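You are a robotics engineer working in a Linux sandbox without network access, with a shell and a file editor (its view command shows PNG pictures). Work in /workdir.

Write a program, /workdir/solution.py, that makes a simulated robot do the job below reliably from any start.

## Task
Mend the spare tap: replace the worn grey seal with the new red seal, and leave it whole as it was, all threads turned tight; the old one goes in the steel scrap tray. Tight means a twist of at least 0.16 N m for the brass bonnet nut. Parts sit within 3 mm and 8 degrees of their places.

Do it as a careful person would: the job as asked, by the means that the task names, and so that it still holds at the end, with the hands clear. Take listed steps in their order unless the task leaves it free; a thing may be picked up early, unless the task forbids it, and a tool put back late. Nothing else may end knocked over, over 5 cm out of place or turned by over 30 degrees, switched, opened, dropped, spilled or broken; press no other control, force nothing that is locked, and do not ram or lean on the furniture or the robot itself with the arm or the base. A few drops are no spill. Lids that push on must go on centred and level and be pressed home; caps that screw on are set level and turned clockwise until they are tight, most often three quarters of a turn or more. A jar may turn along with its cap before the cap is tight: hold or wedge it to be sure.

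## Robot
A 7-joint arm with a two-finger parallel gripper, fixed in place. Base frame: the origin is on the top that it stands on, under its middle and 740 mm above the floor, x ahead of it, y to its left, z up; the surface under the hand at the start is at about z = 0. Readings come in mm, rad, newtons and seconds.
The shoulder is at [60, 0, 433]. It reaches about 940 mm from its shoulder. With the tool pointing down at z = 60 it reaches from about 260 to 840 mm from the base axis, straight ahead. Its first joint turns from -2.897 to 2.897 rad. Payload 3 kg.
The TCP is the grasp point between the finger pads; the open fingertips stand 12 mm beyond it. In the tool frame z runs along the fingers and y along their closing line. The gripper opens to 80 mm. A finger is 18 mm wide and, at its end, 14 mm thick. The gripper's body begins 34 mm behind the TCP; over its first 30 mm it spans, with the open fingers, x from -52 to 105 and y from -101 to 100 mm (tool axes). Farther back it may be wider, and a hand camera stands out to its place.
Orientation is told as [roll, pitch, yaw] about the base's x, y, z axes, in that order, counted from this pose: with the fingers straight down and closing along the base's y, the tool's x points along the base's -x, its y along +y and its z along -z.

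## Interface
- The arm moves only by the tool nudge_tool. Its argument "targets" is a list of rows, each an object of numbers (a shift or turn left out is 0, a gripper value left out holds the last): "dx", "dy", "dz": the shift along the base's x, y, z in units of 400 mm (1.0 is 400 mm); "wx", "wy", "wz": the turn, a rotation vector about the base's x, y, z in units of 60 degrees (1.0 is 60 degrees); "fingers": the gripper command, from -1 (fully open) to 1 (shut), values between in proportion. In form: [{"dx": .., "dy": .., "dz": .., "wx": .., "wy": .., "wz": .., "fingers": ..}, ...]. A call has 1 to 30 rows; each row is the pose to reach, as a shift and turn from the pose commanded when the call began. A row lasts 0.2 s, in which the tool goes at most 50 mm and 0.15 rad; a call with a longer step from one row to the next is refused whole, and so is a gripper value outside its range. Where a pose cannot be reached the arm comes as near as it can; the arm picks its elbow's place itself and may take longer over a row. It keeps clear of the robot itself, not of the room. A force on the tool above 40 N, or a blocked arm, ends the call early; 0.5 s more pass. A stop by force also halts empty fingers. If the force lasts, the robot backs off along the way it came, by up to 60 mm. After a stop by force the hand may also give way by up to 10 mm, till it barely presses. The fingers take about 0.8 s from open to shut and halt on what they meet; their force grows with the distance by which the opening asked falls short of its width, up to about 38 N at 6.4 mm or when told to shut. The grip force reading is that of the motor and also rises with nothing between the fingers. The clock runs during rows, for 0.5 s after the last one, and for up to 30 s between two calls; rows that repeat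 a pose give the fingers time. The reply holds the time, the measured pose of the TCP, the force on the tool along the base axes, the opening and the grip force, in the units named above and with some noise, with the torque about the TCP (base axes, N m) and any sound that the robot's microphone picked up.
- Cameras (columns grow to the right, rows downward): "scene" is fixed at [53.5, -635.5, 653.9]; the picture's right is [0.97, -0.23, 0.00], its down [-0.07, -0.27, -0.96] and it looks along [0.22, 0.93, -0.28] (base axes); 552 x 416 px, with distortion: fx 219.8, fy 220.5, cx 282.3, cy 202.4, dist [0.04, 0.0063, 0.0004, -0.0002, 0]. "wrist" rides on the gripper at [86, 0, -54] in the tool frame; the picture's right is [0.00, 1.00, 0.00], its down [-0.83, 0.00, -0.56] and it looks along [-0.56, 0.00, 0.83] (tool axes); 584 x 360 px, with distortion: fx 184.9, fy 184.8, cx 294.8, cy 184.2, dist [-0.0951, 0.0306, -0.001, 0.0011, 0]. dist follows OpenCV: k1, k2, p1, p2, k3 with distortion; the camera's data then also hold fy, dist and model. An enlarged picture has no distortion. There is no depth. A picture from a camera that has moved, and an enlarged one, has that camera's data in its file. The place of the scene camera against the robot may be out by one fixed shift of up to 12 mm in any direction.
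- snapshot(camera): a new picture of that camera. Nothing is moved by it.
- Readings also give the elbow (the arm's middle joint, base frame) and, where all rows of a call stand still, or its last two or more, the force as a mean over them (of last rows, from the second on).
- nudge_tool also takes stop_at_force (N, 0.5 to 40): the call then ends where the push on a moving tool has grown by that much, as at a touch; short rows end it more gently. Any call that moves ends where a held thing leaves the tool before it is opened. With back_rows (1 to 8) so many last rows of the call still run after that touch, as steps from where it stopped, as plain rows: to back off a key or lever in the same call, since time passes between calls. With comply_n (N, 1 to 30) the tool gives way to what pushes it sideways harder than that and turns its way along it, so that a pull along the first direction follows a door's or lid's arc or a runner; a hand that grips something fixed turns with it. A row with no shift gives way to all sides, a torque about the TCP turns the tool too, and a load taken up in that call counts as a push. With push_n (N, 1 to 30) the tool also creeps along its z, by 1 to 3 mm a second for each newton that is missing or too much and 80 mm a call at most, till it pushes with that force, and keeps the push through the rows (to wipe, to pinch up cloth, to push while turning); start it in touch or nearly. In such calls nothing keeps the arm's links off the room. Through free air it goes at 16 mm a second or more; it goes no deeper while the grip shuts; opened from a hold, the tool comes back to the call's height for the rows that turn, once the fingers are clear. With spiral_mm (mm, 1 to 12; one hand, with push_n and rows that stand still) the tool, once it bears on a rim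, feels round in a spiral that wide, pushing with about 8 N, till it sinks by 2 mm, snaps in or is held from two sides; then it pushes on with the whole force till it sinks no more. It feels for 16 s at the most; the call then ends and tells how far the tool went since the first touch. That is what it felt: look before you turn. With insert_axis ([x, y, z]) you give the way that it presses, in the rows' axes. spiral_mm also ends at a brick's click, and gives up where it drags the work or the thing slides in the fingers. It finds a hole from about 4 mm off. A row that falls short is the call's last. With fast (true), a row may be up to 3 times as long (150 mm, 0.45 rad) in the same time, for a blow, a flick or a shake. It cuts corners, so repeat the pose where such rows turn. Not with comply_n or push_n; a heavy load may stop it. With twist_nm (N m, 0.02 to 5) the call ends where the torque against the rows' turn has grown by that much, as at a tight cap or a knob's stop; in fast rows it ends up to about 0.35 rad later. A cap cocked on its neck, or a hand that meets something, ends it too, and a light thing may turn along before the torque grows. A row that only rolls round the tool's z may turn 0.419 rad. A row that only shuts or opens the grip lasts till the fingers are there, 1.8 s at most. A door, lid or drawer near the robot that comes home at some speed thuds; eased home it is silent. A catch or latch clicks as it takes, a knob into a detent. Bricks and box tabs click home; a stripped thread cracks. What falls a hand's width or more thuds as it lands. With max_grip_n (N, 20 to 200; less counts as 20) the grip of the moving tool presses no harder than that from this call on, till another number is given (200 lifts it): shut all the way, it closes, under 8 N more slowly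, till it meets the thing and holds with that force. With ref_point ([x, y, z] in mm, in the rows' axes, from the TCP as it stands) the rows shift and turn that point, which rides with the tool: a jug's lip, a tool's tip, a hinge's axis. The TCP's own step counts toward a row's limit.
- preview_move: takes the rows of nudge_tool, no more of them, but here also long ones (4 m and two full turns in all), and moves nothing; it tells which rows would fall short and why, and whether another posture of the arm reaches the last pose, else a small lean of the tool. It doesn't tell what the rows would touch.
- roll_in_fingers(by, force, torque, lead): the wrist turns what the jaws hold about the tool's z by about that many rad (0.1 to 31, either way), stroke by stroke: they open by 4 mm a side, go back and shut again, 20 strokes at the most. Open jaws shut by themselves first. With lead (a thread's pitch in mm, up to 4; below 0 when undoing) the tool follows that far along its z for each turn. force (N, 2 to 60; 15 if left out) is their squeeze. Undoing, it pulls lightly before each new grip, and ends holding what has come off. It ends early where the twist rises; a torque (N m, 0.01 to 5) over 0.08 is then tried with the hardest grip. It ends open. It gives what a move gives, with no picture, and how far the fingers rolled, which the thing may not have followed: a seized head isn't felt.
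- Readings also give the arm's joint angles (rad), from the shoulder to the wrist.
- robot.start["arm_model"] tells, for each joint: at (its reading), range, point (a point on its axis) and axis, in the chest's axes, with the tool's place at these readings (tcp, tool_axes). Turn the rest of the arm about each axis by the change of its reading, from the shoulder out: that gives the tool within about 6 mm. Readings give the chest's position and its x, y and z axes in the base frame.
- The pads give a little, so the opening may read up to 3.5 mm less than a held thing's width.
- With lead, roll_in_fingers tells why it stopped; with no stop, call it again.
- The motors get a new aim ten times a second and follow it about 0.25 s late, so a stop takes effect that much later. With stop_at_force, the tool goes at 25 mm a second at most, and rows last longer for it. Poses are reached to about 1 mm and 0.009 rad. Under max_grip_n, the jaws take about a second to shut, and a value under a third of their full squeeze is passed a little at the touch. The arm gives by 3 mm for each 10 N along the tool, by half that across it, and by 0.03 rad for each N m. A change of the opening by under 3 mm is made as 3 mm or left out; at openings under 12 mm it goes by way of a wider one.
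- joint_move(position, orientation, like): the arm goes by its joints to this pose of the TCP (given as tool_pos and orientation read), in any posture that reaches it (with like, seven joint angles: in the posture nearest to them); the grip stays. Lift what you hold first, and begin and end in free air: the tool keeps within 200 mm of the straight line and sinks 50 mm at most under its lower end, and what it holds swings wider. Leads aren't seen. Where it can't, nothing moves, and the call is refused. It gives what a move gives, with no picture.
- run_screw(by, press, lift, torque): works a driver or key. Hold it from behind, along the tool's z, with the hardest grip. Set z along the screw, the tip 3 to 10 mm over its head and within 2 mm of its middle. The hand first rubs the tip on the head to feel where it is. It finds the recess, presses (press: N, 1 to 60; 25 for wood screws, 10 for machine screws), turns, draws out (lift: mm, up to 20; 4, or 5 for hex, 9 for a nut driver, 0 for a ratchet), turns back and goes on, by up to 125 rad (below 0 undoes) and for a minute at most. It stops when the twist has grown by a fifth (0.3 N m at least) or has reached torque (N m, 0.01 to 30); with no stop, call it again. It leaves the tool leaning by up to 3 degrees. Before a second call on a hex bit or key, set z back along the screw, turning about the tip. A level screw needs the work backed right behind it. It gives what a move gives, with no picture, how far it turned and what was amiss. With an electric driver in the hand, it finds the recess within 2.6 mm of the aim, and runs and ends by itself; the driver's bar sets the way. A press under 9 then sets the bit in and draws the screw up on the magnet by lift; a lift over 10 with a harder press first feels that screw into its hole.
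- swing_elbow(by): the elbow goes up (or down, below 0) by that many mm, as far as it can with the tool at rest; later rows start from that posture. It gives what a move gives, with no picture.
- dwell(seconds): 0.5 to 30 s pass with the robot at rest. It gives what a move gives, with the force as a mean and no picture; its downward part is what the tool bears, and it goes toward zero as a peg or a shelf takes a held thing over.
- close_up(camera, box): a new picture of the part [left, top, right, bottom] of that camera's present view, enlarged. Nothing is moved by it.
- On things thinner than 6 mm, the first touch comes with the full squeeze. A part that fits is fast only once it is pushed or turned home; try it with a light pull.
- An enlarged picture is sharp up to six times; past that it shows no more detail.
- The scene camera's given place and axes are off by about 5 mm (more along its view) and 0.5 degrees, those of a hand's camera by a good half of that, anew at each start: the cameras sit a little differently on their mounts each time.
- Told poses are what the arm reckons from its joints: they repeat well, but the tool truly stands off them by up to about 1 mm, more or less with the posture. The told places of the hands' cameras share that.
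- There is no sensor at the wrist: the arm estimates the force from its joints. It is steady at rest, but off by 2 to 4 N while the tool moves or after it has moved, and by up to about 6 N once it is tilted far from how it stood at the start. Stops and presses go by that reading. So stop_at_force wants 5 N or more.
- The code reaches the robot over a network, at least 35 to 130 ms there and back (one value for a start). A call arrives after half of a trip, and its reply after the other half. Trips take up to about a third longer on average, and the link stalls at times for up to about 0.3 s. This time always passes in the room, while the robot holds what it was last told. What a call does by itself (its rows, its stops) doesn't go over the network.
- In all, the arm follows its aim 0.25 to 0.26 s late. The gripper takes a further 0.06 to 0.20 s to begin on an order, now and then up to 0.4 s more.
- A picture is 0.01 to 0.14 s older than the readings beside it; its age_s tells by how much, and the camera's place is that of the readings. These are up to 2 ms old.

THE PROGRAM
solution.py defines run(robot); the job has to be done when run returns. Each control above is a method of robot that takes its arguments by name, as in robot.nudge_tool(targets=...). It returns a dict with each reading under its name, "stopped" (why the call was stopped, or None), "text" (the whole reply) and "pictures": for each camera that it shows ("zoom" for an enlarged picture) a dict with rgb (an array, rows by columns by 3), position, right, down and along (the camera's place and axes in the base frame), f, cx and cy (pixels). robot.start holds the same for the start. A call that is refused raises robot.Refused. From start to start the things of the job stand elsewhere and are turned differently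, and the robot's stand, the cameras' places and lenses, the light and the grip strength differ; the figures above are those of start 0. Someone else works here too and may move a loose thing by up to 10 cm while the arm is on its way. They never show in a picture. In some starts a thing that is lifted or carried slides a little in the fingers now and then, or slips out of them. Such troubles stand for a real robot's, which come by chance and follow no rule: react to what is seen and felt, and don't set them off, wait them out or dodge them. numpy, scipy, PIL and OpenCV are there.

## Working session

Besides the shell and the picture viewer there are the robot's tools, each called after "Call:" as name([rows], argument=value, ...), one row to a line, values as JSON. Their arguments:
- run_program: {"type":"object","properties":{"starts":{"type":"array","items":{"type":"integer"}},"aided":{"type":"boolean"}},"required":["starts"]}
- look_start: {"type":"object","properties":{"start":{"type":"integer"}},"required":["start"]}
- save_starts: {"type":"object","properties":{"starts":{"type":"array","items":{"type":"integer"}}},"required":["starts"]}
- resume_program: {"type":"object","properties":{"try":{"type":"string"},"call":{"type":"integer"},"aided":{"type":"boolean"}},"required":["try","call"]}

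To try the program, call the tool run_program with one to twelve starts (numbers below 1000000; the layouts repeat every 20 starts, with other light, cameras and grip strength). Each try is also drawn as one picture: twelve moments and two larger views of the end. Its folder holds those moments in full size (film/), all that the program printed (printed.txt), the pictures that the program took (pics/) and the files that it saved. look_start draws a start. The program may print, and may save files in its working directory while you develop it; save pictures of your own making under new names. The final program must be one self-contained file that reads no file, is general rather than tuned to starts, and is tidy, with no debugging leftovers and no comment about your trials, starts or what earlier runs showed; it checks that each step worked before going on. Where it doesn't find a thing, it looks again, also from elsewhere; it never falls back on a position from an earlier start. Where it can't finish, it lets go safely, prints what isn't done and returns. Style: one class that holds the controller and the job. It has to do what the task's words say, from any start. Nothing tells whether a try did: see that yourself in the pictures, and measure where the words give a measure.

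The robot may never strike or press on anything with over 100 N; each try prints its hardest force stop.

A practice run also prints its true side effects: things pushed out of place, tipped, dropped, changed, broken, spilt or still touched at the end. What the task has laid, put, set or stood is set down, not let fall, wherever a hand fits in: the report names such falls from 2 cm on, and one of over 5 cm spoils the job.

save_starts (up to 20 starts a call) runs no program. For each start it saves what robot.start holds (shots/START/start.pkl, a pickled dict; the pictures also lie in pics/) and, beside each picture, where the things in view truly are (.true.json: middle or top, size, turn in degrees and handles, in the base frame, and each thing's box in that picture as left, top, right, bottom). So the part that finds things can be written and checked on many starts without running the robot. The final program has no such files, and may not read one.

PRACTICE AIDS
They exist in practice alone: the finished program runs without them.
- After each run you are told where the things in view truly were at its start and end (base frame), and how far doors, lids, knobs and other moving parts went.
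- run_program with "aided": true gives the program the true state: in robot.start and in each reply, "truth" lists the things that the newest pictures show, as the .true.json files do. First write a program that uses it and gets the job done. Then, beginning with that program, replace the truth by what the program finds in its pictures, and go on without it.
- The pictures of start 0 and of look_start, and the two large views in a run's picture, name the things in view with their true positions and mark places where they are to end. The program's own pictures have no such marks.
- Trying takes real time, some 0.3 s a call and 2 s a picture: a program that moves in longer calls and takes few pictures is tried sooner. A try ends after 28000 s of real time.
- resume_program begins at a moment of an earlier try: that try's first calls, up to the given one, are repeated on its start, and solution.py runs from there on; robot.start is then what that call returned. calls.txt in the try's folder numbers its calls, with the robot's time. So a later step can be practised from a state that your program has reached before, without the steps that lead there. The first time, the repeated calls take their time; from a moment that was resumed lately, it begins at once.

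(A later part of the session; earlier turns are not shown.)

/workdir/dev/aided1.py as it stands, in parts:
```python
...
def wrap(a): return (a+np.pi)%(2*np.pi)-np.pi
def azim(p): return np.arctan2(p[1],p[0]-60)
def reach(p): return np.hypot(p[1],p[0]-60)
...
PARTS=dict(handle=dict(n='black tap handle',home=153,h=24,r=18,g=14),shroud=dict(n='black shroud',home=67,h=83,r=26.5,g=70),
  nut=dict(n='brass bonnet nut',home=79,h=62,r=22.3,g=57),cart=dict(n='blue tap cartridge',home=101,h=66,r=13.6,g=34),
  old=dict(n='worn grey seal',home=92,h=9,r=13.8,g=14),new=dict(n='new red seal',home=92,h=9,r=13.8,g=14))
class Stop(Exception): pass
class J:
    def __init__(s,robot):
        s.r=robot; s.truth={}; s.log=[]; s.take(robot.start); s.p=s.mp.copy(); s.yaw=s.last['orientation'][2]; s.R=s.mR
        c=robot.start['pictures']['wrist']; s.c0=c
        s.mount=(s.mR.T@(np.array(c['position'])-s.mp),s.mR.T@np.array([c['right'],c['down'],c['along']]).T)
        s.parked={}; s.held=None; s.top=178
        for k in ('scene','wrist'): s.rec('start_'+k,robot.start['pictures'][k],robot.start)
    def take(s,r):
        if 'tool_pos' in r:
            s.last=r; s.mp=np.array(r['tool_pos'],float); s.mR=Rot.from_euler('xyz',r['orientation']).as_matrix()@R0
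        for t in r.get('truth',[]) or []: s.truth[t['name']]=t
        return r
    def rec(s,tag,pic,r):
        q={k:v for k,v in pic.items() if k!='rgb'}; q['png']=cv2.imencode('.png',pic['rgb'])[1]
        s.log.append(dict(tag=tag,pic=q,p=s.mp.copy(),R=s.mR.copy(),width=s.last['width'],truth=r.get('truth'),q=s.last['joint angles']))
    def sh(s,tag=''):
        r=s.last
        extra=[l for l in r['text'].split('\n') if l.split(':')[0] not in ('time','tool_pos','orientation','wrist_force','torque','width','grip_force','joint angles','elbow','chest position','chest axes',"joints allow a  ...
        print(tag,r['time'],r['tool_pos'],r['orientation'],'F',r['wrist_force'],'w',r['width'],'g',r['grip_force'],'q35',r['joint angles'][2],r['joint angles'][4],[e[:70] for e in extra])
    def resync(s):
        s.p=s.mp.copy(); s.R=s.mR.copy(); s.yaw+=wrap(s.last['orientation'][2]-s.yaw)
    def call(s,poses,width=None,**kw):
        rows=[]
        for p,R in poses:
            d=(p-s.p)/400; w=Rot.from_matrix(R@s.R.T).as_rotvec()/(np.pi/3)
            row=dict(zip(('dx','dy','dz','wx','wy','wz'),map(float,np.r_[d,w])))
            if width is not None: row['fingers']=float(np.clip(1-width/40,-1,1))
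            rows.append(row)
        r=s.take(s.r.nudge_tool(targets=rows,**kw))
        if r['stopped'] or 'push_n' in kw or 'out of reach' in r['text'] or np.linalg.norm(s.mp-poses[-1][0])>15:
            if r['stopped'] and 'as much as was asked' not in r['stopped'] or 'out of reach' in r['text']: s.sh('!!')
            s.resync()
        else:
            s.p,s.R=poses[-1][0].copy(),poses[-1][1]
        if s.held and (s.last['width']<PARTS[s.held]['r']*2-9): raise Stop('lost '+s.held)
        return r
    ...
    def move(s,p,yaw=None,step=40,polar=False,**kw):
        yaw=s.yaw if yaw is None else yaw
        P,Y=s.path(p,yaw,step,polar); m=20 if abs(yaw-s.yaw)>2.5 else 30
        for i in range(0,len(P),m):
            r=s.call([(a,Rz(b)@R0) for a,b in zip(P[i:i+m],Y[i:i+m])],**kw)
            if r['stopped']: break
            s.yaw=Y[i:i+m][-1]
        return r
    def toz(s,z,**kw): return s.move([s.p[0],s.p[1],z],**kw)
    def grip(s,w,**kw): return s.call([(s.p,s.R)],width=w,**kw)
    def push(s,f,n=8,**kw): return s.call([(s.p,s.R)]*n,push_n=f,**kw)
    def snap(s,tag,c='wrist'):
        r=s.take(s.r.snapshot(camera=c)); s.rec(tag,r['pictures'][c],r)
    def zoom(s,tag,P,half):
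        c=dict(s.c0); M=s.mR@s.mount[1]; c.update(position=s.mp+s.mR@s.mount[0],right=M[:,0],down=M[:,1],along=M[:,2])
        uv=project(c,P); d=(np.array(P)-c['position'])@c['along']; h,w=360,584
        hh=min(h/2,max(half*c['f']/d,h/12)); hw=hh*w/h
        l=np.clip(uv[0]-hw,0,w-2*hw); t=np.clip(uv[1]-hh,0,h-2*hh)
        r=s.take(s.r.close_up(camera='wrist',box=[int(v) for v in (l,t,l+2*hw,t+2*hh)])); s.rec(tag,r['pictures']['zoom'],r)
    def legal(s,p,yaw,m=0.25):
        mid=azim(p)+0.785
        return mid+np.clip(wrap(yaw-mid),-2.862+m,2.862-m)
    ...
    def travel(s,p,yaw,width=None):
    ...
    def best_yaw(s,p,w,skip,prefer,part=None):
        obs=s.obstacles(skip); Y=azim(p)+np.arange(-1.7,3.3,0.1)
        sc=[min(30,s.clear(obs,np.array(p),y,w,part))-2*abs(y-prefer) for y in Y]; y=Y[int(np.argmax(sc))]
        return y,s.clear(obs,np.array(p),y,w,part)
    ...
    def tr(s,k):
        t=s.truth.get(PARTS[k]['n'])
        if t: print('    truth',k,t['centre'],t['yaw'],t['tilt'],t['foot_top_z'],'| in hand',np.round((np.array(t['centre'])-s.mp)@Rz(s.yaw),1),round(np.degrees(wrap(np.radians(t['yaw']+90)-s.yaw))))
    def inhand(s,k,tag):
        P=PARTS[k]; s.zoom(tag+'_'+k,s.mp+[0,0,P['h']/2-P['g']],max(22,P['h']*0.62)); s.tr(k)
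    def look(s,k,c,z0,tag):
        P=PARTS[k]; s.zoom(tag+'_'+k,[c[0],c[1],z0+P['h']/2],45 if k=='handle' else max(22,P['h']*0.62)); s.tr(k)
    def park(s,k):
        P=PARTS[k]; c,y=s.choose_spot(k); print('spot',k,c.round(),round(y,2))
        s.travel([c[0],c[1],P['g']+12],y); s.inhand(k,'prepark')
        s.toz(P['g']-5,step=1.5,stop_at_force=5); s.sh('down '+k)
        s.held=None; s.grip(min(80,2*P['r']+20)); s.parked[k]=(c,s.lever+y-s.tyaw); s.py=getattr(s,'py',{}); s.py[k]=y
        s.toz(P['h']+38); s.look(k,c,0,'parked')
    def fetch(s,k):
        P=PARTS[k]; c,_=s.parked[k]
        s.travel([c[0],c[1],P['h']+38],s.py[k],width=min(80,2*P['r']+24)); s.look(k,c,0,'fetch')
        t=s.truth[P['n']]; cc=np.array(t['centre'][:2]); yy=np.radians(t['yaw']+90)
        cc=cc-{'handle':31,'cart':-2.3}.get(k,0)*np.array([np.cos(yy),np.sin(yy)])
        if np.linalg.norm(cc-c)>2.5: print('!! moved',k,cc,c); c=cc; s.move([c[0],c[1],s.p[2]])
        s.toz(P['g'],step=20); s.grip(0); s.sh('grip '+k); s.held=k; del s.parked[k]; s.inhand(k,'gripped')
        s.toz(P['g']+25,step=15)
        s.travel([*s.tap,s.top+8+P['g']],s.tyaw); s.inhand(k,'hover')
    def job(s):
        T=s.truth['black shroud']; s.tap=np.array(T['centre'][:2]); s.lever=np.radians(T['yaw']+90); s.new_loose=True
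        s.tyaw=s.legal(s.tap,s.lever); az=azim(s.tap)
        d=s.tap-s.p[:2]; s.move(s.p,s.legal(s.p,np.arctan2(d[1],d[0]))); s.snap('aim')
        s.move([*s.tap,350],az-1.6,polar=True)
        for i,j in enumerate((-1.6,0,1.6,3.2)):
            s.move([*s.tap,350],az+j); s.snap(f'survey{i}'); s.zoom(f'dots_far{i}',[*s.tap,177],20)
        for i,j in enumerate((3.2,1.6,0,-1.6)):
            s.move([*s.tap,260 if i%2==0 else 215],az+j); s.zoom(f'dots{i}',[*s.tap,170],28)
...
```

View /workdir/start0/pics/000_scene.png

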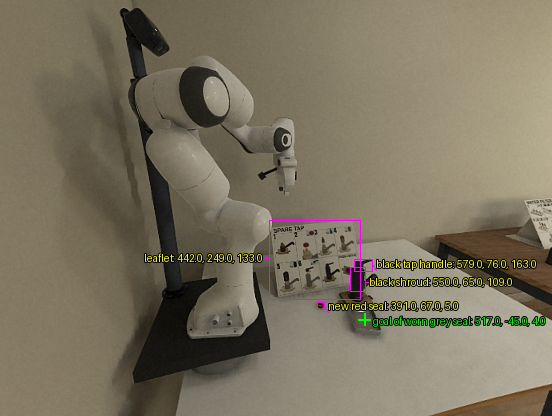

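View /workdir/start0/pics/000_wrist.png

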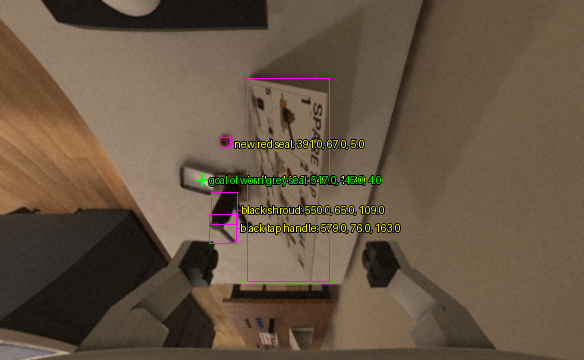

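```bash
cd /workdir && for s in 1 2; do echo == $s; cut -c1-210 runs/014_start$s/printed.txt | head -44; done
```

```text
== 1
    truth handle [492.0, 244.0, 163.0] 155.0 4 [147.0, 178.0] | in hand [ 29.9   9.2 -52.2] 19
    {'name': 'new red seal', 'centre': [598.0, 388.0, 5.0], 'size': [28.0, 27.0, 9.0], 'yaw': 68.0, 'tilt': 0, 'foot_top_z': [0.0, 9.0]}
    {'name': 'black tap handle', 'centre': [492.0, 244.0, 163.0], 'size': [36.0, 98.0, 24.0], 'yaw': 155.0, 'tilt': 4, 'foot_top_z': [147.0, 178.0]}
    {'name': 'black shroud', 'centre': [506.0, 272.0, 109.0], 'size': [53.0, 53.0, 83.0], 'yaw': 155.0, 'tilt': 0, 'foot_top_z': [67.0, 150.0]}
    {'name': 'scrap', 'top': [682.0, 463.0, 4.0], 'size': [104.0, 84.0], 'yaw': -135.0}
    {'name': 'leaflet', 'centre': [805.0, 255.0, 133.0], 'size': [420.0, 193.0, 265.0], 'yaw': -119.0, 'tilt': 0, 'foot_top_z': [0.0, 265.0]}
    {'name': 'steel scrap tray', 'centre': [682.0, 463.0, 11.0], 'size': [110.0, 90.0, 22.0], 'yaw': -135.0, 'tilt': 0, 'foot_top_z': [0.0, 22.0]}
grip handle 38.0 [506.0, 271.8, 166.9] [-0.002, 0.0, -2.339] F [1.5, 1.4, 1.4] w 35.5 g 37.7 q35 0.154 -0.145 []
    truth handle [493.0, 243.0, 163.0] 155.0 4 [147.0, 179.0] | in hand [29.7 10.6 -3.9] 19
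pulled 39.9 [506.9, 271.3, 183.2] [-0.002, 0.002, -2.339] F [2.7, 0.0, -1.0] w 35.5 g 37.7 q35 0.169 -0.133 []
    truth handle [493.0, 243.0, 187.0] 155.0 4 [172.0, 203.0] | in hand [29.5 10.6 -4.1] 19
spot handle [388. 380.] 3.94
drift 43.2 [388.0, 379.7, 201.3] [-0.002, 0.002, -2.34] F [2.0, 0.0, -0.2] w 35.5 g 37.7 q35 0.23 -0.141 []
reset 45.2 [387.8, 380.6, 200.8] [-0.002, 0.002, -2.339] F [1.9, -0.4, 0.5] w 35.5 g 38.2 q35 0.017 -0.007 []
    truth handle [376.0, 351.0, 22.0] 155.0 4 [6.0, 38.0] | in hand [29.1 10.4 -3.8] 19
down handle 49.4 [388.7, 379.3, 14.4] [-0.002, 0.0, -2.339] F [2.1, -0.2, -0.5] w 35.5 g 38.6 q35 0.01 -0.049 ['stopped in row 10: the force on the tool changed by as much as was ask']
    truth handle [376.0, 352.0, 12.0] 155.0 0 [0.0, 24.0] | in hand [ 27.8  11.  -50.2] 19
    truth shroud [506.0, 272.0, 109.0] 155.0 0 [67.0, 150.0] | in hand [ -0.6   0.7 -91.2] 19
grip shroud 58.3 [505.0, 272.4, 137.3] [0.005, -0.004, -2.337] F [-0.6, 0.8, 0.1] w 52.8 g 38.0 q35 -0.012 0.002 []
    truth shroud [506.0, 272.0, 109.0] 155.0 0 [67.0, 150.0] | in hand [ -0.4   1.  -28.3] 19
pulled 60.2 [505.8, 272.2, 153.5] [0.005, -0.004, -2.337] F [-0.2, 1.4, 0.3] w 52.8 g 38.3 q35 -0.01 -0.003 ['heard: pop']
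    truth shroud [505.0, 271.0, 219.0] 155.0 0 [177.0, 260.0] | in hand [  0.4   0.6 -28.7] 19
spot shroud [465. 447.] 3.94
    truth shroud [465.0, 447.0, 53.0] 155.0 0 [12.0, 94.0] | in hand [  0.5   0.5 -29.2] 19
down shroud 69.4 [464.6, 448.3, 70.4] [0.006, -0.003, -2.337] F [0.8, -0.1, 1.4] w 52.8 g 38.0 q35 0.031 -0.066 ['stopped in row 12: the force on the tool changed by as much as was ask']
    truth shroud [465.0, 447.0, 41.0] 155.0 0 [0.0, 83.0] | in hand [ -0.3   0.9 -79.5] 19
    truth nut [506.0, 272.0, 110.0] 155.0 0 [79.0, 141.0] | in hand [ -0.8  -0.2 -89.7] 19
undo 147.0 [505.1, 273.0, 141.0] [0.002, -0.004, -1.627] F [0.8, -0.4, 0.4] w 67.5 g 0.0 q35 0.759 -0.911 ['fingers rolled: -13.282', 'strokes: 6']
grip nut 149.4 [505.5, 272.3, 140.9] [-0.002, 0.003, -1.623] F [-2.2, 1.9, 2.1] w 44.5 g 38.2 q35 0.763 -0.909 []
    truth nut [506.0, 272.0, 114.0] -165.0 0 [83.0, 146.0] | in hand [  0.3   0.5 -26.9] 18
pulled 151.3 [505.3, 271.1, 148.6] [-0.004, 0.002, -1.625] F [3.4, 1.7, -21.9] w 43.8 g 35.8 q35 0.784 -0.888 []
!! 152.2 [505.2, 271.0, 151.7] [-0.004, 0.002, -1.623] F [0.0, -0.1, 1.4] w 43.8 g 35.8 q35 0.791 -0.881 ['stops so far: 1, the hardest at 46 N', 'stopped in row 2: the force on the tool passed its limit at 46 
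    truth nut [506.0, 272.0, 114.0] -172.0 0 [83.0, 146.0] | in hand [ -1.    0.7 -37.7] 11
spot nut [276. 341.] 3.94
!! 153.3 [505.4, 270.4, 153.3] [-0.004, 0.002, -1.625] F [0.1, 0.7, 1.0] w 43.8 g 35.7 q35 0.796 -0.878 ['stops so far: 2, the hardest at 46 N', 'stopped in row 2: the force on the tool passed its limit at 46 N
!! 154.2 [505.3, 270.8, 153.9] [0.005, 0.0, -1.663] F [2.7, 2.3, 0.4] w 43.2 g 33.2 q35 0.787 -0.88 ['stops so far: 3, the hardest at 48 N', 'stopped in row 2: the force on the tool passed its limit at 48 N (th
drift 154.2 [505.3, 270.8, 153.9] [0.005, 0.0, -1.663] F [2.7, 2.3, 0.4] w 43.2 g 33.2 q35 0.787 -0.88 ['stops so far: 3, the hardest at 48 N', 'stopped in row 2: the force on the tool passed its limit at 48 N 
reset 156.3 [505.1, 270.8, 154.1] [0.014, 0.002, -1.696] F [2.6, 1.3, 1.8] w 42.9 g 33.0 q35 0.576 -0.663 ['stops so far: 4, the hardest at 48 N', 'stopped: the force on the tool passed its limit at 47 N (the r
!! 157.3 [504.9, 270.8, 154.1] [0.017, 0.005, -1.752] F [3.7, 0.4, 1.5] w 42.9 g 32.8 q35 0.578 -0.674 ['stops so far: 5, the hardest at 48 N', 'stopped in row 2: the force on the tool passed its limit at 48 N 
    truth nut [506.0, 272.0, 114.0] -176.0 0 [83.0, 145.0] | in hand [ -1.4   0.9 -40.1] 14
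down nut 158.4 [505.1, 270.8, 154.0] [0.01, 0.002, -1.752] F [1.7, 1.1, 2.0] w 42.9 g 32.0 q35 0.585 -0.667 ['stops so far: 5, the hardest at 48 N', 'stopped in row 3: the force on the tool changed by as much a
!! 160.6 [504.6, 271.0, 132.9] [-0.007, -0.003, -1.752] F [0.4, -0.2, 6.4] w 65.0 g 0.1 q35 0.55 -0.698 ['stops so far: 6, the hardest at 84 N', 'stopped in row 2: the force on the tool passed its limit at 84 N
    truth nut [506.0, 272.0, 114.0] -176.0 0 [83.0, 145.0] | in hand [ -1.2   1.2 -18.9] 14
drift 163.2 [505.6, 272.2, 199.0] [-0.002, -0.004, -2.339] F [-0.2, -0.1, -0.7] w 50.9 g 0.0 q35 0.716 -0.548 ['stops so far: 6, the hardest at 84 N']
== 2
    truth handle [322.0, -285.0, 163.0] -115.0 4 [147.0, 178.0] | in hand [ 31.9   0.1 -51.9] 0
    {'name': 'new red seal', 'centre': [95.0, -299.0, 5.0], 'size': [28.0, 27.0, 9.0], 'yaw': 30.0, 'tilt': 0, 'foot_top_z': [0.0, 9.0]}
    {'name': 'black tap handle', 'centre': [322.0, -285.0, 163.0], 'size': [36.0, 98.0, 24.0], 'yaw': -115.0, 'tilt': 4, 'foot_top_z': [147.0, 178.0]}
    {'name': 'black shroud', 'centre': [293.0, -272.0, 109.0], 'size': [53.0, 53.0, 83.0], 'yaw': -115.0, 'tilt': 0, 'foot_top_z': [67.0, 150.0]}
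    {'name': 'scrap', 'top': [177.0, -176.0, 4.0], 'size': [104.0, 84.0], 'yaw': -91.0}
    {'name': 'leaflet', 'centre': [377.0, 0.0, 133.0], 'size': [420.0, 193.0, 265.0], 'yaw': -48.0, 'tilt': 0, 'foot_top_z': [0.0, 265.0]}
    {'name': 'steel scrap tray', 'centre': [177.0, -176.0, 11.0], 'size': [110.0, 90.0, 22.0], 'yaw': -91.0, 'tilt': 0, 'foot_top_z': [0.0, 22.0]}
grip handle 42.5 [292.9, -271.9, 167.1] [-0.002, 0.002, -0.436] F [0.1, 0.0, 0.9] w 35.3 g 42.7 q35 -0.215 0.133 []
    truth handle [322.0, -286.0, 163.0] -115.0 4 [147.0, 179.0] | in hand [32.3 -0.5 -4.1] 0
pulled 44.4 [293.1, -272.3, 183.8] [-0.002, 0.0, -0.436] F [0.9, 0.6, 0.6] w 35.3 g 42.5 q35 -0.255 0.051 []
    truth handle [322.0, -286.0, 187.0] -115.0 4 [172.0, 203.0] | in hand [32.3 -0.3 -4.1] 0
spot handle [ 195. -398.] 0.06
drift 47.9 [194.3, -397.9, 201.2] [0.002, -0.003, 0.066] F [0.0, 0.6, 2.4] w 35.3 g 43.3 q35 -0.387 0.14 []
reset 50.0 [194.6, -397.9, 201.0] [0.002, -0.003, 0.064] F [1.4, -0.6, 0.1] w 35.3 g 43.3 q35 -0.082 0.037 []
    truth handle [226.0, -396.0, 19.0] -85.0 8 [1.0, 38.0] | in hand [31.5  0.7 -6.5] 1
down handle 53.9 [194.8, -398.8, 16.4] [-0.003, 0.005, 0.063] F [1.4, 1.9, 2.2] w 35.3 g 42.9 q35 -0.007 0.014 ['stopped in row 9: the force on the tool changed by as much as was aske']
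    truth handle [224.0, -394.0, 12.0] -82.0 0 [0.0, 24.0] | in hand [ 29.6   2.4 -49.5] 4
    truth shroud [293.0, -272.0, 109.0] -115.0 0 [67.0, 150.0] | in hand [  0.2   0.2 -91.2] 0
grip shroud 62.8 [292.4, -271.6, 136.6] [0.002, -0.004, -0.436] F [-1.2, 0.4, 2.3] w 53.1 g 42.8 q35 0.047 -0.112 []
    truth shroud [293.0, -272.0, 109.0] -115.0 0 [67.0, 150.0] | in hand [  0.7  -0.1 -27.6] 0
pulled 64.6 [292.6, -271.7, 153.2] [0.002, -0.004, -0.436] F [1.2, 0.5, 1.5] w 53.1 g 42.6 q35 0.079 -0.087 ['heard: pop']
    truth shroud [294.0, -272.0, 219.0] -115.0 0 [177.0, 260.0] | in hand [  1.3  -0.5 -27.7] 0
spot shroud [ 309. -451.] -0.94
    truth shroud [309.0, -452.0, 54.0] -144.0 0 [13.0, 96.0] | in hand [  0.5  -0.4 -28.3] 0
down shroud 73.5 [308.7, -450.9, 69.4] [0.002, -0.003, -0.934] F [-1.2, -0.8, 2.7] w 53.1 g 42.9 q35 0.016 -0.037 ['stopped in row 11: the force on the tool changed by as much as was ask']
    truth shroud [309.0, -452.0, 41.0] -144.0 0 [0.0, 83.0] | in hand [  1.4   0.1 -81.1] 0
    truth nut [293.0, -272.0, 110.0] -115.0 0 [79.0, 141.0] | in hand [  0.5   0.3 -90.4] 0
undo 142.9 [292.8, -272.1, 139.6] [0.01, 0.003, -3.046] F [1.3, -0.1, 0.7] w 67.7 g 0.0 q35 0.555 -0.963 ['fingers rolled: -13.107', 'strokes: 6']
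grip nut 145.3 [292.9, -272.2, 139.5] [0.0, -0.005, -3.046] F [1.1, -0.2, 1.5] w 44.6 g 43.4 q35 0.576 -0.934 []
    truth nut [293.0, -272.0, 114.0] -84.0 0 [83.0, 146.0] | in hand [ -0.1  -0.2 -25.5] -179
!! 146.9 [292.7, -272.2, 141.2] [0.0, -0.005, -3.046] F [-1.5, 1.4, 12.3] w 44.6 g 42.3 q35 0.595 -0.925 ['stops so far: 1, the hardest at 47 N', 'stopped in row 5: the force on the tool passed its limit at 47 
pulled 146.9 [292.7, -272.2, 141.2] [0.0, -0.005, -3.046] F [-1.5, 1.4, 12.3] w 44.6 g 42.3 q35 0.595 -0.925 ['stops so far: 1, the hardest at 47 N', 'stopped in row 5: the force on the tool passed its limit at
!! 148.0 [291.8, -272.4, 149.7] [0.0, -0.004, -3.046] F [-1.8, 0.9, 5.9] w 44.6 g 41.6 q35 0.672 -0.866 ['stops so far: 2, the hardest at 69 N', 'stopped in row 3: the force on the tool passed its limit at 69 N
    truth nut [293.0, -272.0, 114.0] -83.0 0 [83.0, 146.0] | in hand [ -1.2  -0.3 -35.7] -178
spot nut [ 104. -451.] -0.44
!! 149.1 [291.6, -272.3, 153.5] [-0.002, -0.005, -3.046] F [-2.1, 0.4, 1.6] w 44.6 g 41.4 q35 0.714 -0.826 ['stops so far: 3, the hardest at 69 N', 'stopped in row 2: the force on the tool passed its limit at 6
!! 150.3 [287.3, -271.9, 153.7] [-0.021, -0.005, 3.016] F [0.0, 0.6, 1.8] w 43.6 g 37.1 q35 0.71 -0.733 ['stops so far: 4, the hardest at 69 N', 'stopped in row 4: the force on the tool passed its limit at 49 N
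drift 150.3 [287.3, -271.9, 153.7] [-0.021, -0.005, 3.016] F [0.0, 0.6, 1.8] w 43.6 g 37.1 q35 0.71 -0.733 ['stops so far: 4, the hardest at 69 N', 'stopped in row 4: the force on the tool passed its limit at 4
reset 152.8 [286.5, -271.0, 153.3] [-0.035, -0.004, 2.9] F [3.5, 2.5, -0.6] w 43.6 g 36.9 q35 0.49 -0.394 ['stops so far: 5, the hardest at 69 N', 'stopped: the force on the tool passed its limit at 47 N (the r
!! 153.8 [286.7, -270.5, 153.1] [-0.031, 0.004, 2.816] F [4.1, 0.8, -0.2] w 43.6 g 37.6 q35 0.487 -0.417 ['stops so far: 6, the hardest at 69 N', 'stopped in row 3: the force on the tool passed its limit at 46 
    truth nut [293.0, -272.0, 114.0] -93.0 0 [83.0, 145.0] | in hand [ -6.4  -0.6 -39.1] -164
down nut 154.7 [286.7, -270.5, 153.2] [-0.024, 0.0, 2.817] F [1.1, 1.5, 2.6] w 43.2 g 36.7 q35 0.471 -0.429 ['stops so far: 6, the hardest at 69 N', 'stopped in row 2: the force on the tool changed by as much a
!! 157.7 [287.6, -271.0, 132.8] [-0.012, 0.009, 2.815] F [-0.8, -3.1, 2.2] w 64.4 g 0.1 q35 0.264 -0.62 ['stops so far: 7, the hardest at 98 N', 'stopped in row 2: the force on the tool passed its limit at 98 N
    truth nut [293.0, -272.0, 114.0] -93.0 0 [83.0, 145.0] | in hand [ -5.4  -0.8 -18.8] -164
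```

```bash
cd /workdir && python3 - <<'E'
s=open('dev/aided1.py').read()
# abort on hard stops
s=s.replace("""            if r['stopped'] and 'as much as was asked' not in r['stopped'] or 'out of reach' in r['text']: s.sh('!!')
            s.resync()
""","""            if r['stopped'] and 'as much as was asked' not in r['stopped'] or 'out of reach' in r['text']: s.sh('!!')
            s.resync()
            if r['stopped'] and 'passed its limit' in r['stopped']: raise Stop('force')
""")
s=s.replace("""        if s.held and (s.last['width']<PARTS[s.held]['r']*2-9): raise Stop('lost '+s.held)""",
"""        if s.held and (s.last['width']<PARTS[s.held]['r']*2-9 or 'left the tool' in (r['stopped'] or '')): raise Lost(s.held)""")
s=s.replace("class J:","class Lost(Exception): pass\nclass J:")
s=s.replace("""        q=s.last['joint angles']
        if abs(q[2])>0.15 and reach(p)>350:
            s.sh('drift')
            s.take(s.r.swing_elbow(by=300)); s.resync(); q=s.last['joint angles']; az=azim(p)
            if z>150:
                s.take(s.r.joint_move(position=[float(p[0]),float(p[1]),float(z)],orientation=[0,0,float(wrap(yaw))],like=[az,q[1],0,q[3],0,q[5],az-yaw])); s.resync()
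            s.sh('reset')
        s.move(p,yaw)
""","""        s.settle()
        s.move(p,yaw)
    def settle(s):
        for i in range(3):
            q=s.last['joint angles']
            if max(abs(q[2]),abs(q[4]))<0.3: return
            p,yaw=s.p.copy(),s.yaw
            s.take(s.r.swing_elbow(by=300)); s.resync(); q2=s.last['joint angles']
            print('swing',np.round(p),round(yaw-azim(p),2),q[2],q[4],'->',q2[2],q2[4],s.last['elbow'],s.last['stopped'])
            s.move(p,yaw)
            if abs(q2[2]-q[2])<0.05: break
        if s.p[2]>190 and max(abs(q2[2]),abs(q2[4]))>0.3:
            az=azim(p); s.take(s.r.joint_move(position=[float(v) for v in p],orientation=[0,0,float(wrap(yaw))],like=[az,q2[1],0,q2[3],0,q2[5],az-yaw])); s.resync(); s.sh('jm'); s.move(p,yaw)
""")
i=s.index("    def job(s):")
s=s[:i]+'''    def lost(s,k):
        s.sh('LOST '+k); s.held=None; s.resync(); s.grip(80); s.snap('lost0_'+k); s.tr(k)
        s.toz(max(s.p[2]+30,260)); s.snap('lost1_'+k); s.snap('lost_scene_'+k,'scene'); s.tr(k)
        t=s.truth[PARTS[k]['n']]; cc=np.array(t['centre'][:2]); yy=np.radians(t['yaw']+90)
        cc=cc-{'handle':31,'cart':-2.3}.get(k,0)*np.array([np.cos(yy),np.sin(yy)])
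        s.travel([*cc,260],s.legal(cc,s.yaw)); s.snap('lost2_'+k); s.zoom('lost3_'+k,t['centre'],70); s.tr(k)
        t=s.truth[PARTS[k]['n']]
        if 12<t['tilt']<(168 if k in('old','new') else 181): raise Stop('tilted')
        if np.linalg.norm(cc-s.tap)<8 and t['foot_top_z'][0]>50: return 'tap',t['foot_top_z'][0]
        if t['foot_top_z'][0]>6: raise Stop('on something')
        if k not in ('old','new'):
            s.parked[k]=(cc,yy); s.py[k]=s.legal(cc,yy+s.tyaw-s.lever)
        return 'table',0
    def takeoff(s,k,top):
        P=PARTS[k]; z=P['home']; first=True
        for i in range(4):
            try:
                if k!='handle' or not first: s.travel([*s.tap,215 if k=='handle' else 200],s.tyaw,width=min(80,2*P['r']+24)); s.look(k,s.tap,z,'ontap')
                s.toz(z+P['g'],step=20,width=min(80,2*P['r']+24))
                if k=='nut' and first:
                    for j in range(4):
                        r=s.take(s.r.roll_in_fingers(by=-13,lead=-2,force=30)); s.sh('undo'); s.yaw=azim(s.tap)-s.last['joint angles'][6]; s.resync(); s.move([*s.tap,s.p[2]])
                        if r['stopped']: break
                    if 'come off' not in (r['stopped'] or ''): raise Stop('nut not off')
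                first=False
                s.grip(0); s.sh('grip '+k); s.held=k; s.inhand(k,'gripped0')
                s.toz(s.p[2]+16,step=3); s.sh('pulled')
                s.toz(top+10+P['g'],step=15); s.top=top; s.inhand(k,'lifted'); s.park(k); return
            except Lost:
                w,z=s.lost(k)
                if w=='table': s.top=top; return
    def refit(s,k,fn):
        P=PARTS[k]
        for i in range(4):
            try: s.fetch(k); return fn()
            except Lost:
                w,z=s.lost(k)
                if w=='tap':
                    s.travel([*s.tap,215],s.tyaw,width=min(80,2*P['r']+24)); s.toz(z+P['g'],step=20); s.grip(0); s.held=k; s.toz(s.p[2]+5); return fn()
    def job(s):
        T=s.truth['black shroud']; s.tap=np.array(T['centre'][:2]); s.lever=np.radians(T['yaw']+90); s.new_loose=True; s.py={}
        s.tyaw=s.legal(s.tap,s.lever); az=azim(s.tap)
        d=s.tap-s.p[:2]; s.move(s.p,s.legal(s.p,np.arctan2(d[1],d[0]))); s.snap('aim')
        s.move([*s.tap,350],az-1.5,polar=True)
        for i,j in enumerate((-1.5,0,1.5,3.0)):
            s.move([*s.tap,350],az+j); s.snap(f'survey{i}'); s.zoom(f'dots_far{i}',[*s.tap,177],20)
        for i,j in enumerate((3.0,1.5,0,-1.5)):
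            s.move([*s.tap,260 if i%2==0 else 215],az+j); s.zoom(f'dots{i}',[*s.tap,170],28); s.snap(f'low{i}')
        s.snap('scene_survey','scene')
        s.move([*s.tap,215],s.tyaw); s.settle(); s.look('handle',s.tap,153,'ontap')
        for k,t in s.truth.items(): print('   ',t)
        for k,top in (('handle',167),('shroud',167),('nut',167),('cart',111)): s.takeoff(k,top)
        where='tap'
        for i in range(4):
            try:
                if where=='tap':
                    s.travel([*s.tap,135],s.tyaw,width=36); s.look('old',s.tap,92,'ontap')
                    s.toz(110,step=15); s.toz(100,step=1,stop_at_force=5); s.sh('boss'); s.toz(s.mp[2]+1.5)
                    s.grip(24); s.sh('grip old'); s.held='old'; s.toz(128,step=2); s.toz(140); s.inhand('old','lifted')
                else:
                    t=np.array(s.truth['worn grey seal']['centre']); y,cl=s.best_yaw([t[0],t[1],14],42,(),s.yaw)
                    s.travel([t[0],t[1],55],y,width=40); s.look('old',t,0,'fetch'); s.toz(20,step=20); s.toz(8,step=1,stop_at_force=5); s.toz(s.mp[2]+1.2); s.grip(24); s.held='old'; s.toz(50)
                t=np.array(s.truth['scrap']['top']); y,cl=s.best_yaw([t[0],t[1],18],34,('tray',),s.yaw); print('tray',t,y,cl)
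                s.travel([t[0],t[1],100],y); s.snap('tray'); t2=np.array(s.truth['scrap']['top'])
                if np.linalg.norm(t-t2)>3: print('!! moved tray',t,t2)
                t=t2; s.move([t[0],t[1],100]); s.toz(50); s.snap('traylow'); s.inhand('old','prepark'); s.toz(26)
                s.toz(12,step=1.5,stop_at_force=5); s.sh('down old'); s.held=None; s.grip(36); s.toz(70); s.look('old',t,4,'parked'); s.snap('traydone'); break
            except Lost: where,_=s.lost('old')
        for n in range(4):
            try:
                t=np.array(s.truth['new red seal']['centre']); s.new_loose=True
                for i in range(3):
                    y,cl=s.best_yaw([t[0],t[1],14],42,('new',),s.yaw); print('seal',t,y,cl)
                    s.travel([t[0],t[1],55],y,width=40); s.look('new',t,0,'fetch'); s.snap('fetchwide_new'); t2=np.array(s.truth['new red seal']['centre'])
                    if np.linalg.norm(t-t2)<2: break
                    print('!! moved seal',t,t2); t=t2
                s.toz(20,step=20); s.toz(8,step=1,stop_at_force=5); s.sh('table'); s.toz(s.mp[2]+1.2)
                s.grip(29); s.grip(25.5); s.call([(s.p,s.R)]*2); s.sh('grip new'); s.held='new'; s.new_loose=False; s.inhand('new','gripped'); s.toz(40,step=15); s.inhand('new','lifted')
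                if s.truth['new red seal']['centre'][2]<20: raise Lost('new')
                s.travel([*s.tap,131],s.tyaw); s.inhand('new','hover')
                if s.truth['new red seal']['centre'][2]<100: raise Lost('new')
                break
            except Lost:
                if s.lost('new')[0]=='tap': raise Stop('seal fell on tap')
        s.toz(116,step=1,stop_at_force=12); s.sh('started'); s.held=None; s.grip(36); s.toz(137); s.grip(14.5); s.look('new',s.tap,100,'started')
        s.move([*s.tap,120],step=1.5,stop_at_force=6)
        for f in (20,26,30):
            s.push(f,12); s.sh('press')
            if s.mp[2]<115.5: break
        s.move([*s.tap,140],step=10); s.look('new',s.tap,92,'home')
        if s.truth['new red seal']['centre'][2]>98: raise Stop('seal not home')
        def cart():
            s.toz(130,step=1,stop_at_force=8); s.sh('cart in')
            if s.mp[2]>137: raise Stop('cart stuck')
            s.push(10); s.sh('cart push'); s.held=None; s.grip(48); s.top=167
            s.move([*s.tap,200]); s.look('cart',s.tap,101,'home')
        def nut():
            s.toz(155,step=2.5,stop_at_force=8); s.sh('nut in')
            if s.last['stopped']: raise Stop('nut stuck')
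            s.toz(135,step=1,stop_at_force=6); s.push(5); s.sh('nut on'); s.held=None
            for j in range(4):
                r=s.take(s.r.roll_in_fingers(by=13,lead=2,force=30,torque=0.4)); s.sh('screw'); s.yaw=azim(s.tap)-s.last['joint angles'][6]; s.resync(); s.move([*s.tap,s.p[2]])
                if r['stopped']: break
            s.move([*s.tap,200]); s.move([*s.tap,200],s.tyaw); s.settle(); s.look('nut',s.tap,79,'home')
        def shroud():
            s.toz(155,step=2.5,stop_at_force=8); s.sh('shroud in')
            if s.last['stopped']: raise Stop('shroud stuck')
            s.toz(132,step=1,stop_at_force=6); s.sh('shroud on')
            for f in (12,18,24,30):
                r=s.push(f,5); s.sh('push')
                if 'snap' in r['text']: break
            s.held=None; s.grip(80); s.move([*s.tap,200]); s.look('shroud',s.tap,67,'home')
        def handle():
            s.toz(160,step=1,stop_at_force=6); s.sh('handle on')
            for f in (10,18): s.push(f,5); s.sh('push')
            s.held=None; s.grip(60); s.move([*s.tap,215]); s.look('handle',s.tap,153,'home')
        for k,f in (('cart',cart),('nut',nut),('shroud',shroud),('handle',handle)): s.refit(k,f)
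        print('DONE')
def run(robot):
    import builtins,io,sys
    out=sys.stdout; sys.stdout=buf=io.StringIO()
    j=J(robot)
    try: j.job()
    except (Stop,Lost,robot.Refused) as e:
        print('STOP',repr(e)); j.held=None; j.snap('stop0'); j.snap('stop_scene','scene')
        for k in PARTS: j.tr(k)
    finally:
        sys.stdout=out; open('trace.txt','w').write(buf.getvalue()); pickle.dump(j.log,open('log.pkl','wb'))
        for l in buf.getvalue().split('\\n'):
            if l.startswith(('STOP','DONE','LOST','!!')): print(l[:110])
'''
s=s.replace("s.look(k,c,0,'fetch')\n","s.look(k,c,0,'fetch'); s.snap('fetchwide_'+k)\n")
open('dev/aided2.py','w').write(s)
E
cp dev/aided2.py solution.py; python3 -c "import solution"
```

```text
(no output)
```

Call:
run_program(starts=[101,102,103,104], aided=true)

```text
start 101: the program ran to its end; ended at 226 s after 90 calls; force stops 0; side effects: tr bonnet is still touched; picture: runs/015_start101/film.png
truly, at the start (base frame, mm): new red seal middle [598.0, 388.0, 5.0], turned 68.0 degrees; black tap handle middle [492.0, 244.0, 163.0], turned 155.0 degrees; black shroud middle [506.0, 272.0, 109.0], turned 155.0 degrees; scrap top [682.0, 463.0, 4.0], turned -135.0 degrees
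truly, at the end (base frame, mm): new red seal middle [598.0, 388.0, 5.0], turned 68.0 degrees; blue tap cartridge middle [507.0, 274.0, 134.0], turned 155.0 degrees; black tap handle middle [368.0, 359.0, 12.0], turned 156.0 degrees; brass bonnet nut middle [276.0, 341.0, 218.0], turned 147.0 degrees; black shroud middle [465.0, 447.0, 41.0], turned 155.0 degrees; worn grey seal middle [506.0, 272.0, 97.0], turned 155.0 degrees; scrap top [682.0, 463.0, 4.0], turned -135.0 degrees
STOP Refused('it found no way there; nothing moved')

start 102: the program ran to its end; ended at 200 s after 89 calls; force stops 0; side effects: tr bonnet is still touched; picture: runs/015_start102/film.png
truly, at the start (base frame, mm): new red seal middle [96.0, -299.0, 5.0], turned 30.0 degrees; black tap handle middle [322.0, -285.0, 163.0], turned -115.0 degrees; black shroud middle [294.0, -272.0, 109.0], turned -115.0 degrees; scrap top [178.0, -176.0, 4.0], turned -91.0 degrees; leaflet middle [377.0, 0.0, 133.0], turned -48.0 degrees
truly, at the end (base frame, mm): new red seal middle [96.0, -299.0, 5.0], turned 30.0 degrees; blue tap cartridge middle [292.0, -271.0, 134.0], turned -115.0 degrees; black tap handle middle [226.0, -396.0, 12.0], turned -86.0 degrees; brass bonnet nut middle [194.0, -399.0, 219.0], turned -37.0 degrees; black shroud middle [309.0, -452.0, 41.0], turned -144.0 degrees; scrap top [178.0, -176.0, 4.0], turned -91.0 degrees; steel scrap tray middle [178.0, -176.0, 11.0], turned -91.0 degrees
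!! 200.1 [194.2, -398.6, 244.7] [0.005, 0.0, 0.923] F [-2.2, 2.3, -1.6] w 44.7 g 43.0 q35 1.644 -1.599 ['out o
STOP Refused('row 1 steps farther than a row can; nothing moved')

start 103: the program ran to its end; ended at 407 s after 229 calls; force stops 1, the hardest at 41 N; side effects: tr bonnet is still touched; picture: runs/015_start103/film.png
truly, at the start (base frame, mm): new red seal middle [187.0, -259.0, 5.0], turned 55.0 degrees; black tap handle middle [176.0, -480.0, 163.0], turned -160.0 degrees; black shroud middle [165.0, -450.0, 109.0], turned -160.0 degrees; scrap top [43.0, -341.0, 4.0], turned -96.0 degrees; leaflet middle [475.0, -370.0, 133.0], turned -98.0 degrees
truly, at the end (base frame, mm): blue tap cartridge middle [165.0, -448.0, 134.0], turned -160.0 degrees; black tap handle middle [14.0, -560.0, 12.0], turned -160.0 degrees; brass bonnet nut middle [165.0, -450.0, 116.0], turned -162.0 degrees; black shroud middle [109.0, -599.0, 41.0], turned -74.0 degrees; worn grey seal middle [41.0, -341.0, 9.0], turned -166.0 degrees; steel scrap tray middle [39.0, -342.0, 11.0], turned -96.0 degrees; leaflet middle [475.0, -370.0, 133.0], turned -98.0 degrees
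!! 290.0 [165.2, -449.2, 126.8] [0.002, -0.007, -1.222] F [1.1, -1.2, -0.2] w 23.5 g 0.0 q35 0.007 -0.003 ['st
LOST old 290.0 [165.2, -449.2, 126.8] [0.002, -0.007, -1.222] F [1.1, -1.2, -0.2] w 23.5 g 0.0 q35 0.007 -0.00
!! 406.9 [165.0, -450.3, 138.7] [0.002, 0.002, -1.222] F [0.7, -1.4, -0.4] w 44.7 g 38.7 q35 -0.047 0.072 ['st
STOP Stop('force')

start 104: the program ran to its end; ended at 534 s after 251 calls; force stops 1, the hardest at 54 N; side effects: none; picture: runs/015_start104/film.png
truly, at the start (base frame, mm): new red seal middle [47.0, -458.0, 5.0], turned -63.0 degrees; black tap handle middle [176.0, -530.0, 163.0], turned -160.0 degrees; black shroud middle [165.0, -500.0, 109.0], turned -160.0 degrees; scrap top [43.0, -337.0, 4.0], turned 101.0 degrees; leaflet middle [459.0, -299.0, 133.0], turned -82.0 degrees
truly, at the end (base frame, mm): black tap handle middle [78.0, -621.0, 12.0], turned -102.0 degrees; black shroud middle [165.0, -500.0, 109.0], turned -160.0 degrees; worn grey seal middle [46.0, -336.0, 9.0], turned -167.0 degrees; scrap top [45.0, -336.0, 4.0], turned 101.0 degrees; steel scrap tray middle [45.0, -336.0, 11.0], turned 101.0 degrees
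!! 295.8 [164.7, -499.8, 125.4] [0.0, -0.005, -1.222] F [1.0, 0.0, 0.0] w 23.8 g 0.1 q35 -0.04 0.065 ['stopped
LOST old 295.8 [164.7, -499.8, 125.4] [0.0, -0.005, -1.222] F [1.0, 0.0, 0.0] w 23.8 g 0.1 q35 -0.04 0.065 ['s
!! moved handle [  47.67742438 -614.55473758] [  48.85083133 -610.04258547]
!! 534.2 [46.9, -614.9, 12.4] [0.0, 0.004, -0.231] F [0.7, 2.6, 3.5] w 60.1 g 0.5 q35 0.04 -0.099 ['stops so f
STOP Stop('force')
```

```bash
cd /workdir; for s in 101 102; do echo == $s; grep -v "^    {" runs/015_start$s/trace.txt | cut -c1-200 | tail -22; done
```

```text
== 101
    truth shroud [506.0, 272.0, 219.0] 155.0 0 [177.0, 260.0] | in hand [ -0.9   0.5 -28.3] 19
spot shroud [465. 447.] 3.94
    truth shroud [465.0, 447.0, 53.0] 155.0 0 [11.0, 94.0] | in hand [ -0.1   0.7 -28.7] 19
down shroud 72.8 [465.1, 447.5, 70.6] [0.003, 0.002, -2.34] F [-0.6, 0.8, 1.6] w 52.6 g 36.8 q35 0.098 -0.182 ['stopped in row 11: the force on the tool changed by as much as was ask']
    truth shroud [465.0, 447.0, 41.0] 155.0 0 [0.0, 83.0] | in hand [ -0.6   0.5 -79.7] 19
    truth nut [506.0, 272.0, 110.0] 155.0 0 [79.0, 141.0] | in hand [ -0.8   0.2 -90. ] 19
undo 151.8 [504.8, 272.5, 139.9] [0.009, -0.002, -1.902] F [0.6, 0.5, -0.4] w 68.0 g 0.1 q35 0.665 -0.826 ['fingers rolled: -13.003', 'strokes: 6']
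undo 213.8 [505.1, 273.4, 148.1] [0.002, -0.005, -1.721] F [-0.5, 0.6, -2.7] w 43.8 g 29.1 q35 0.817 -0.939 ['fingers rolled: -12.741', 'strokes: 5', 'stopped: it has come off its thread and is still 
grip nut 215.8 [505.6, 272.2, 148.6] [0.002, -0.005, -1.722] F [0.1, 2.6, -2.8] w 43.8 g 37.6 q35 0.819 -0.939 []
    truth nut [506.0, 271.0, 122.0] -177.0 0 [91.0, 154.0] | in hand [  1.1   0.6 -26.6] 12
pulled 217.7 [506.8, 271.9, 164.4] [0.002, -0.005, -1.722] F [0.4, 0.7, -4.3] w 43.8 g 36.9 q35 0.859 -0.899 []
    truth nut [507.0, 271.0, 208.0] -177.0 0 [177.0, 239.0] | in hand [  0.5   0.5 -26.1] 12
spot nut [276. 341.] 3.94
swing [276. 341. 244.] 2.94 1.782 -0.431 -> 2.002 -0.239 [128.0, 33.0, 751.1] None
swing [276. 341. 244.] 2.94 1.998 -0.234 -> 1.998 -0.234 [126.9, 34.0, 750.9] None
STOP Refused('it found no way there; nothing moved')
    truth handle [368.0, 359.0, 12.0] 156.0 0 [0.0, 24.0] | in hand [ -77.5   54.3 -232.3] 20
    truth shroud [465.0, 447.0, 41.0] 155.0 0 [0.0, 83.0] | in hand [-208.2   63.  -203.3] 19
    truth nut [276.0, 341.0, 218.0] 147.0 1 [186.0, 250.0] | in hand [ -0.6   0.6 -26.3] 11
    truth cart [507.0, 274.0, 134.0] 155.0 0 [101.0, 167.0] | in hand [-112.9  213.4 -110.3] 19
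    truth old [506.0, 272.0, 97.0] 155.0 0 [92.0, 101.0] | in hand [-110.7  214.  -147.3] 19
    truth new [598.0, 388.0, 5.0] 68.0 0 [0.0, 9.0] | in hand [-258.1  199.7 -239.3] -68
== 102
    truth shroud [294.0, -272.0, 109.0] -115.0 0 [67.0, 150.0] | in hand [  0.7   0.2 -27.5] 0
pulled 61.9 [293.9, -271.8, 153.2] [0.001, 0.0, -0.431] F [-1.4, 0.6, -0.3] w 52.9 g 42.1 q35 -0.033 0.058 ['heard: pop']
    truth shroud [294.0, -272.0, 219.0] -115.0 0 [178.0, 260.0] | in hand [  0.8  -0.1 -28.4] 0
spot shroud [ 310. -451.] -0.94
    truth shroud [309.0, -451.0, 54.0] -144.0 0 [12.0, 95.0] | in hand [ -0.   -0.2 -27.6] 0
down shroud 71.1 [309.2, -451.5, 69.4] [0.0, 0.002, -0.937] F [1.1, 1.1, 1.8] w 53.2 g 43.3 q35 -0.058 0.154 ['stopped in row 12: the force on the tool changed by as much as was ask']
    truth shroud [309.0, -452.0, 41.0] -144.0 0 [0.0, 83.0] | in hand [  1.2  -0.7 -79.5] 0
    truth nut [294.0, -272.0, 110.0] -115.0 0 [79.0, 141.0] | in hand [  0.2  -0.1 -90.3] 0
undo 141.0 [293.3, -272.2, 139.9] [0.0, -0.009, 3.14] F [-1.6, 0.8, 1.1] w 67.8 g 0.1 q35 0.546 -0.89 ['fingers rolled: -13.003', 'strokes: 6']
undo 189.3 [292.9, -271.5, 147.4] [0.001, 0.005, -2.965] F [0.8, 0.5, -1.7] w 44.7 g 26.3 q35 0.689 -0.937 ['fingers rolled: -9.599', 'strokes: 4', 'stopped: it has come off its thread and is still he
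grip nut 191.3 [294.1, -272.2, 147.6] [0.0, 0.002, -2.965] F [-0.6, -0.6, -1.7] w 44.5 g 42.6 q35 0.696 -0.927 []
    truth nut [294.0, -272.0, 122.0] 100.0 0 [91.0, 153.0] | in hand [  0.1  -0.2 -25.6] 0
pulled 193.2 [294.1, -272.1, 163.7] [0.0, 0.002, -2.965] F [-0.6, 0.6, -0.8] w 44.5 g 42.6 q35 0.965 -0.93 []
    truth nut [294.0, -272.0, 209.0] 100.0 0 [178.0, 240.0] | in hand [ -0.2  -0.3 -26. ] 0
spot nut [ 105. -451.] -0.44
!! 200.1 [194.2, -398.6, 244.7] [0.005, 0.0, 0.923] F [-2.2, 2.3, -1.6] w 44.7 g 43.0 q35 1.644 -1.599 ['out of reach, approached as far as the arm can: row 19 (row 19: joint ']
STOP Refused('row 1 steps farther than a row can; nothing moved')
    truth handle [226.0, -396.0, 12.0] -86.0 0 [0.0, 24.0] | in hand [  25.5  -19.2 -232.7] -38
    truth shroud [309.0, -452.0, 41.0] -144.0 0 [0.0, 83.0] | in hand [  50.1 -116.3 -203.7] -96
    truth nut [194.0, -399.0, 219.0] -37.0 0 [187.0, 250.0] | in hand [ -0.4  -0.2 -25.7] 11
    truth cart [292.0, -271.0, 134.0] -115.0 0 [101.0, 167.0] | in hand [ 157.9   30.  -110.7] -67
    truth new [96.0, -299.0, 5.0] 30.0 0 [0.0, 9.0] | in hand [  -6.9  139.7 -239.7] 78
```

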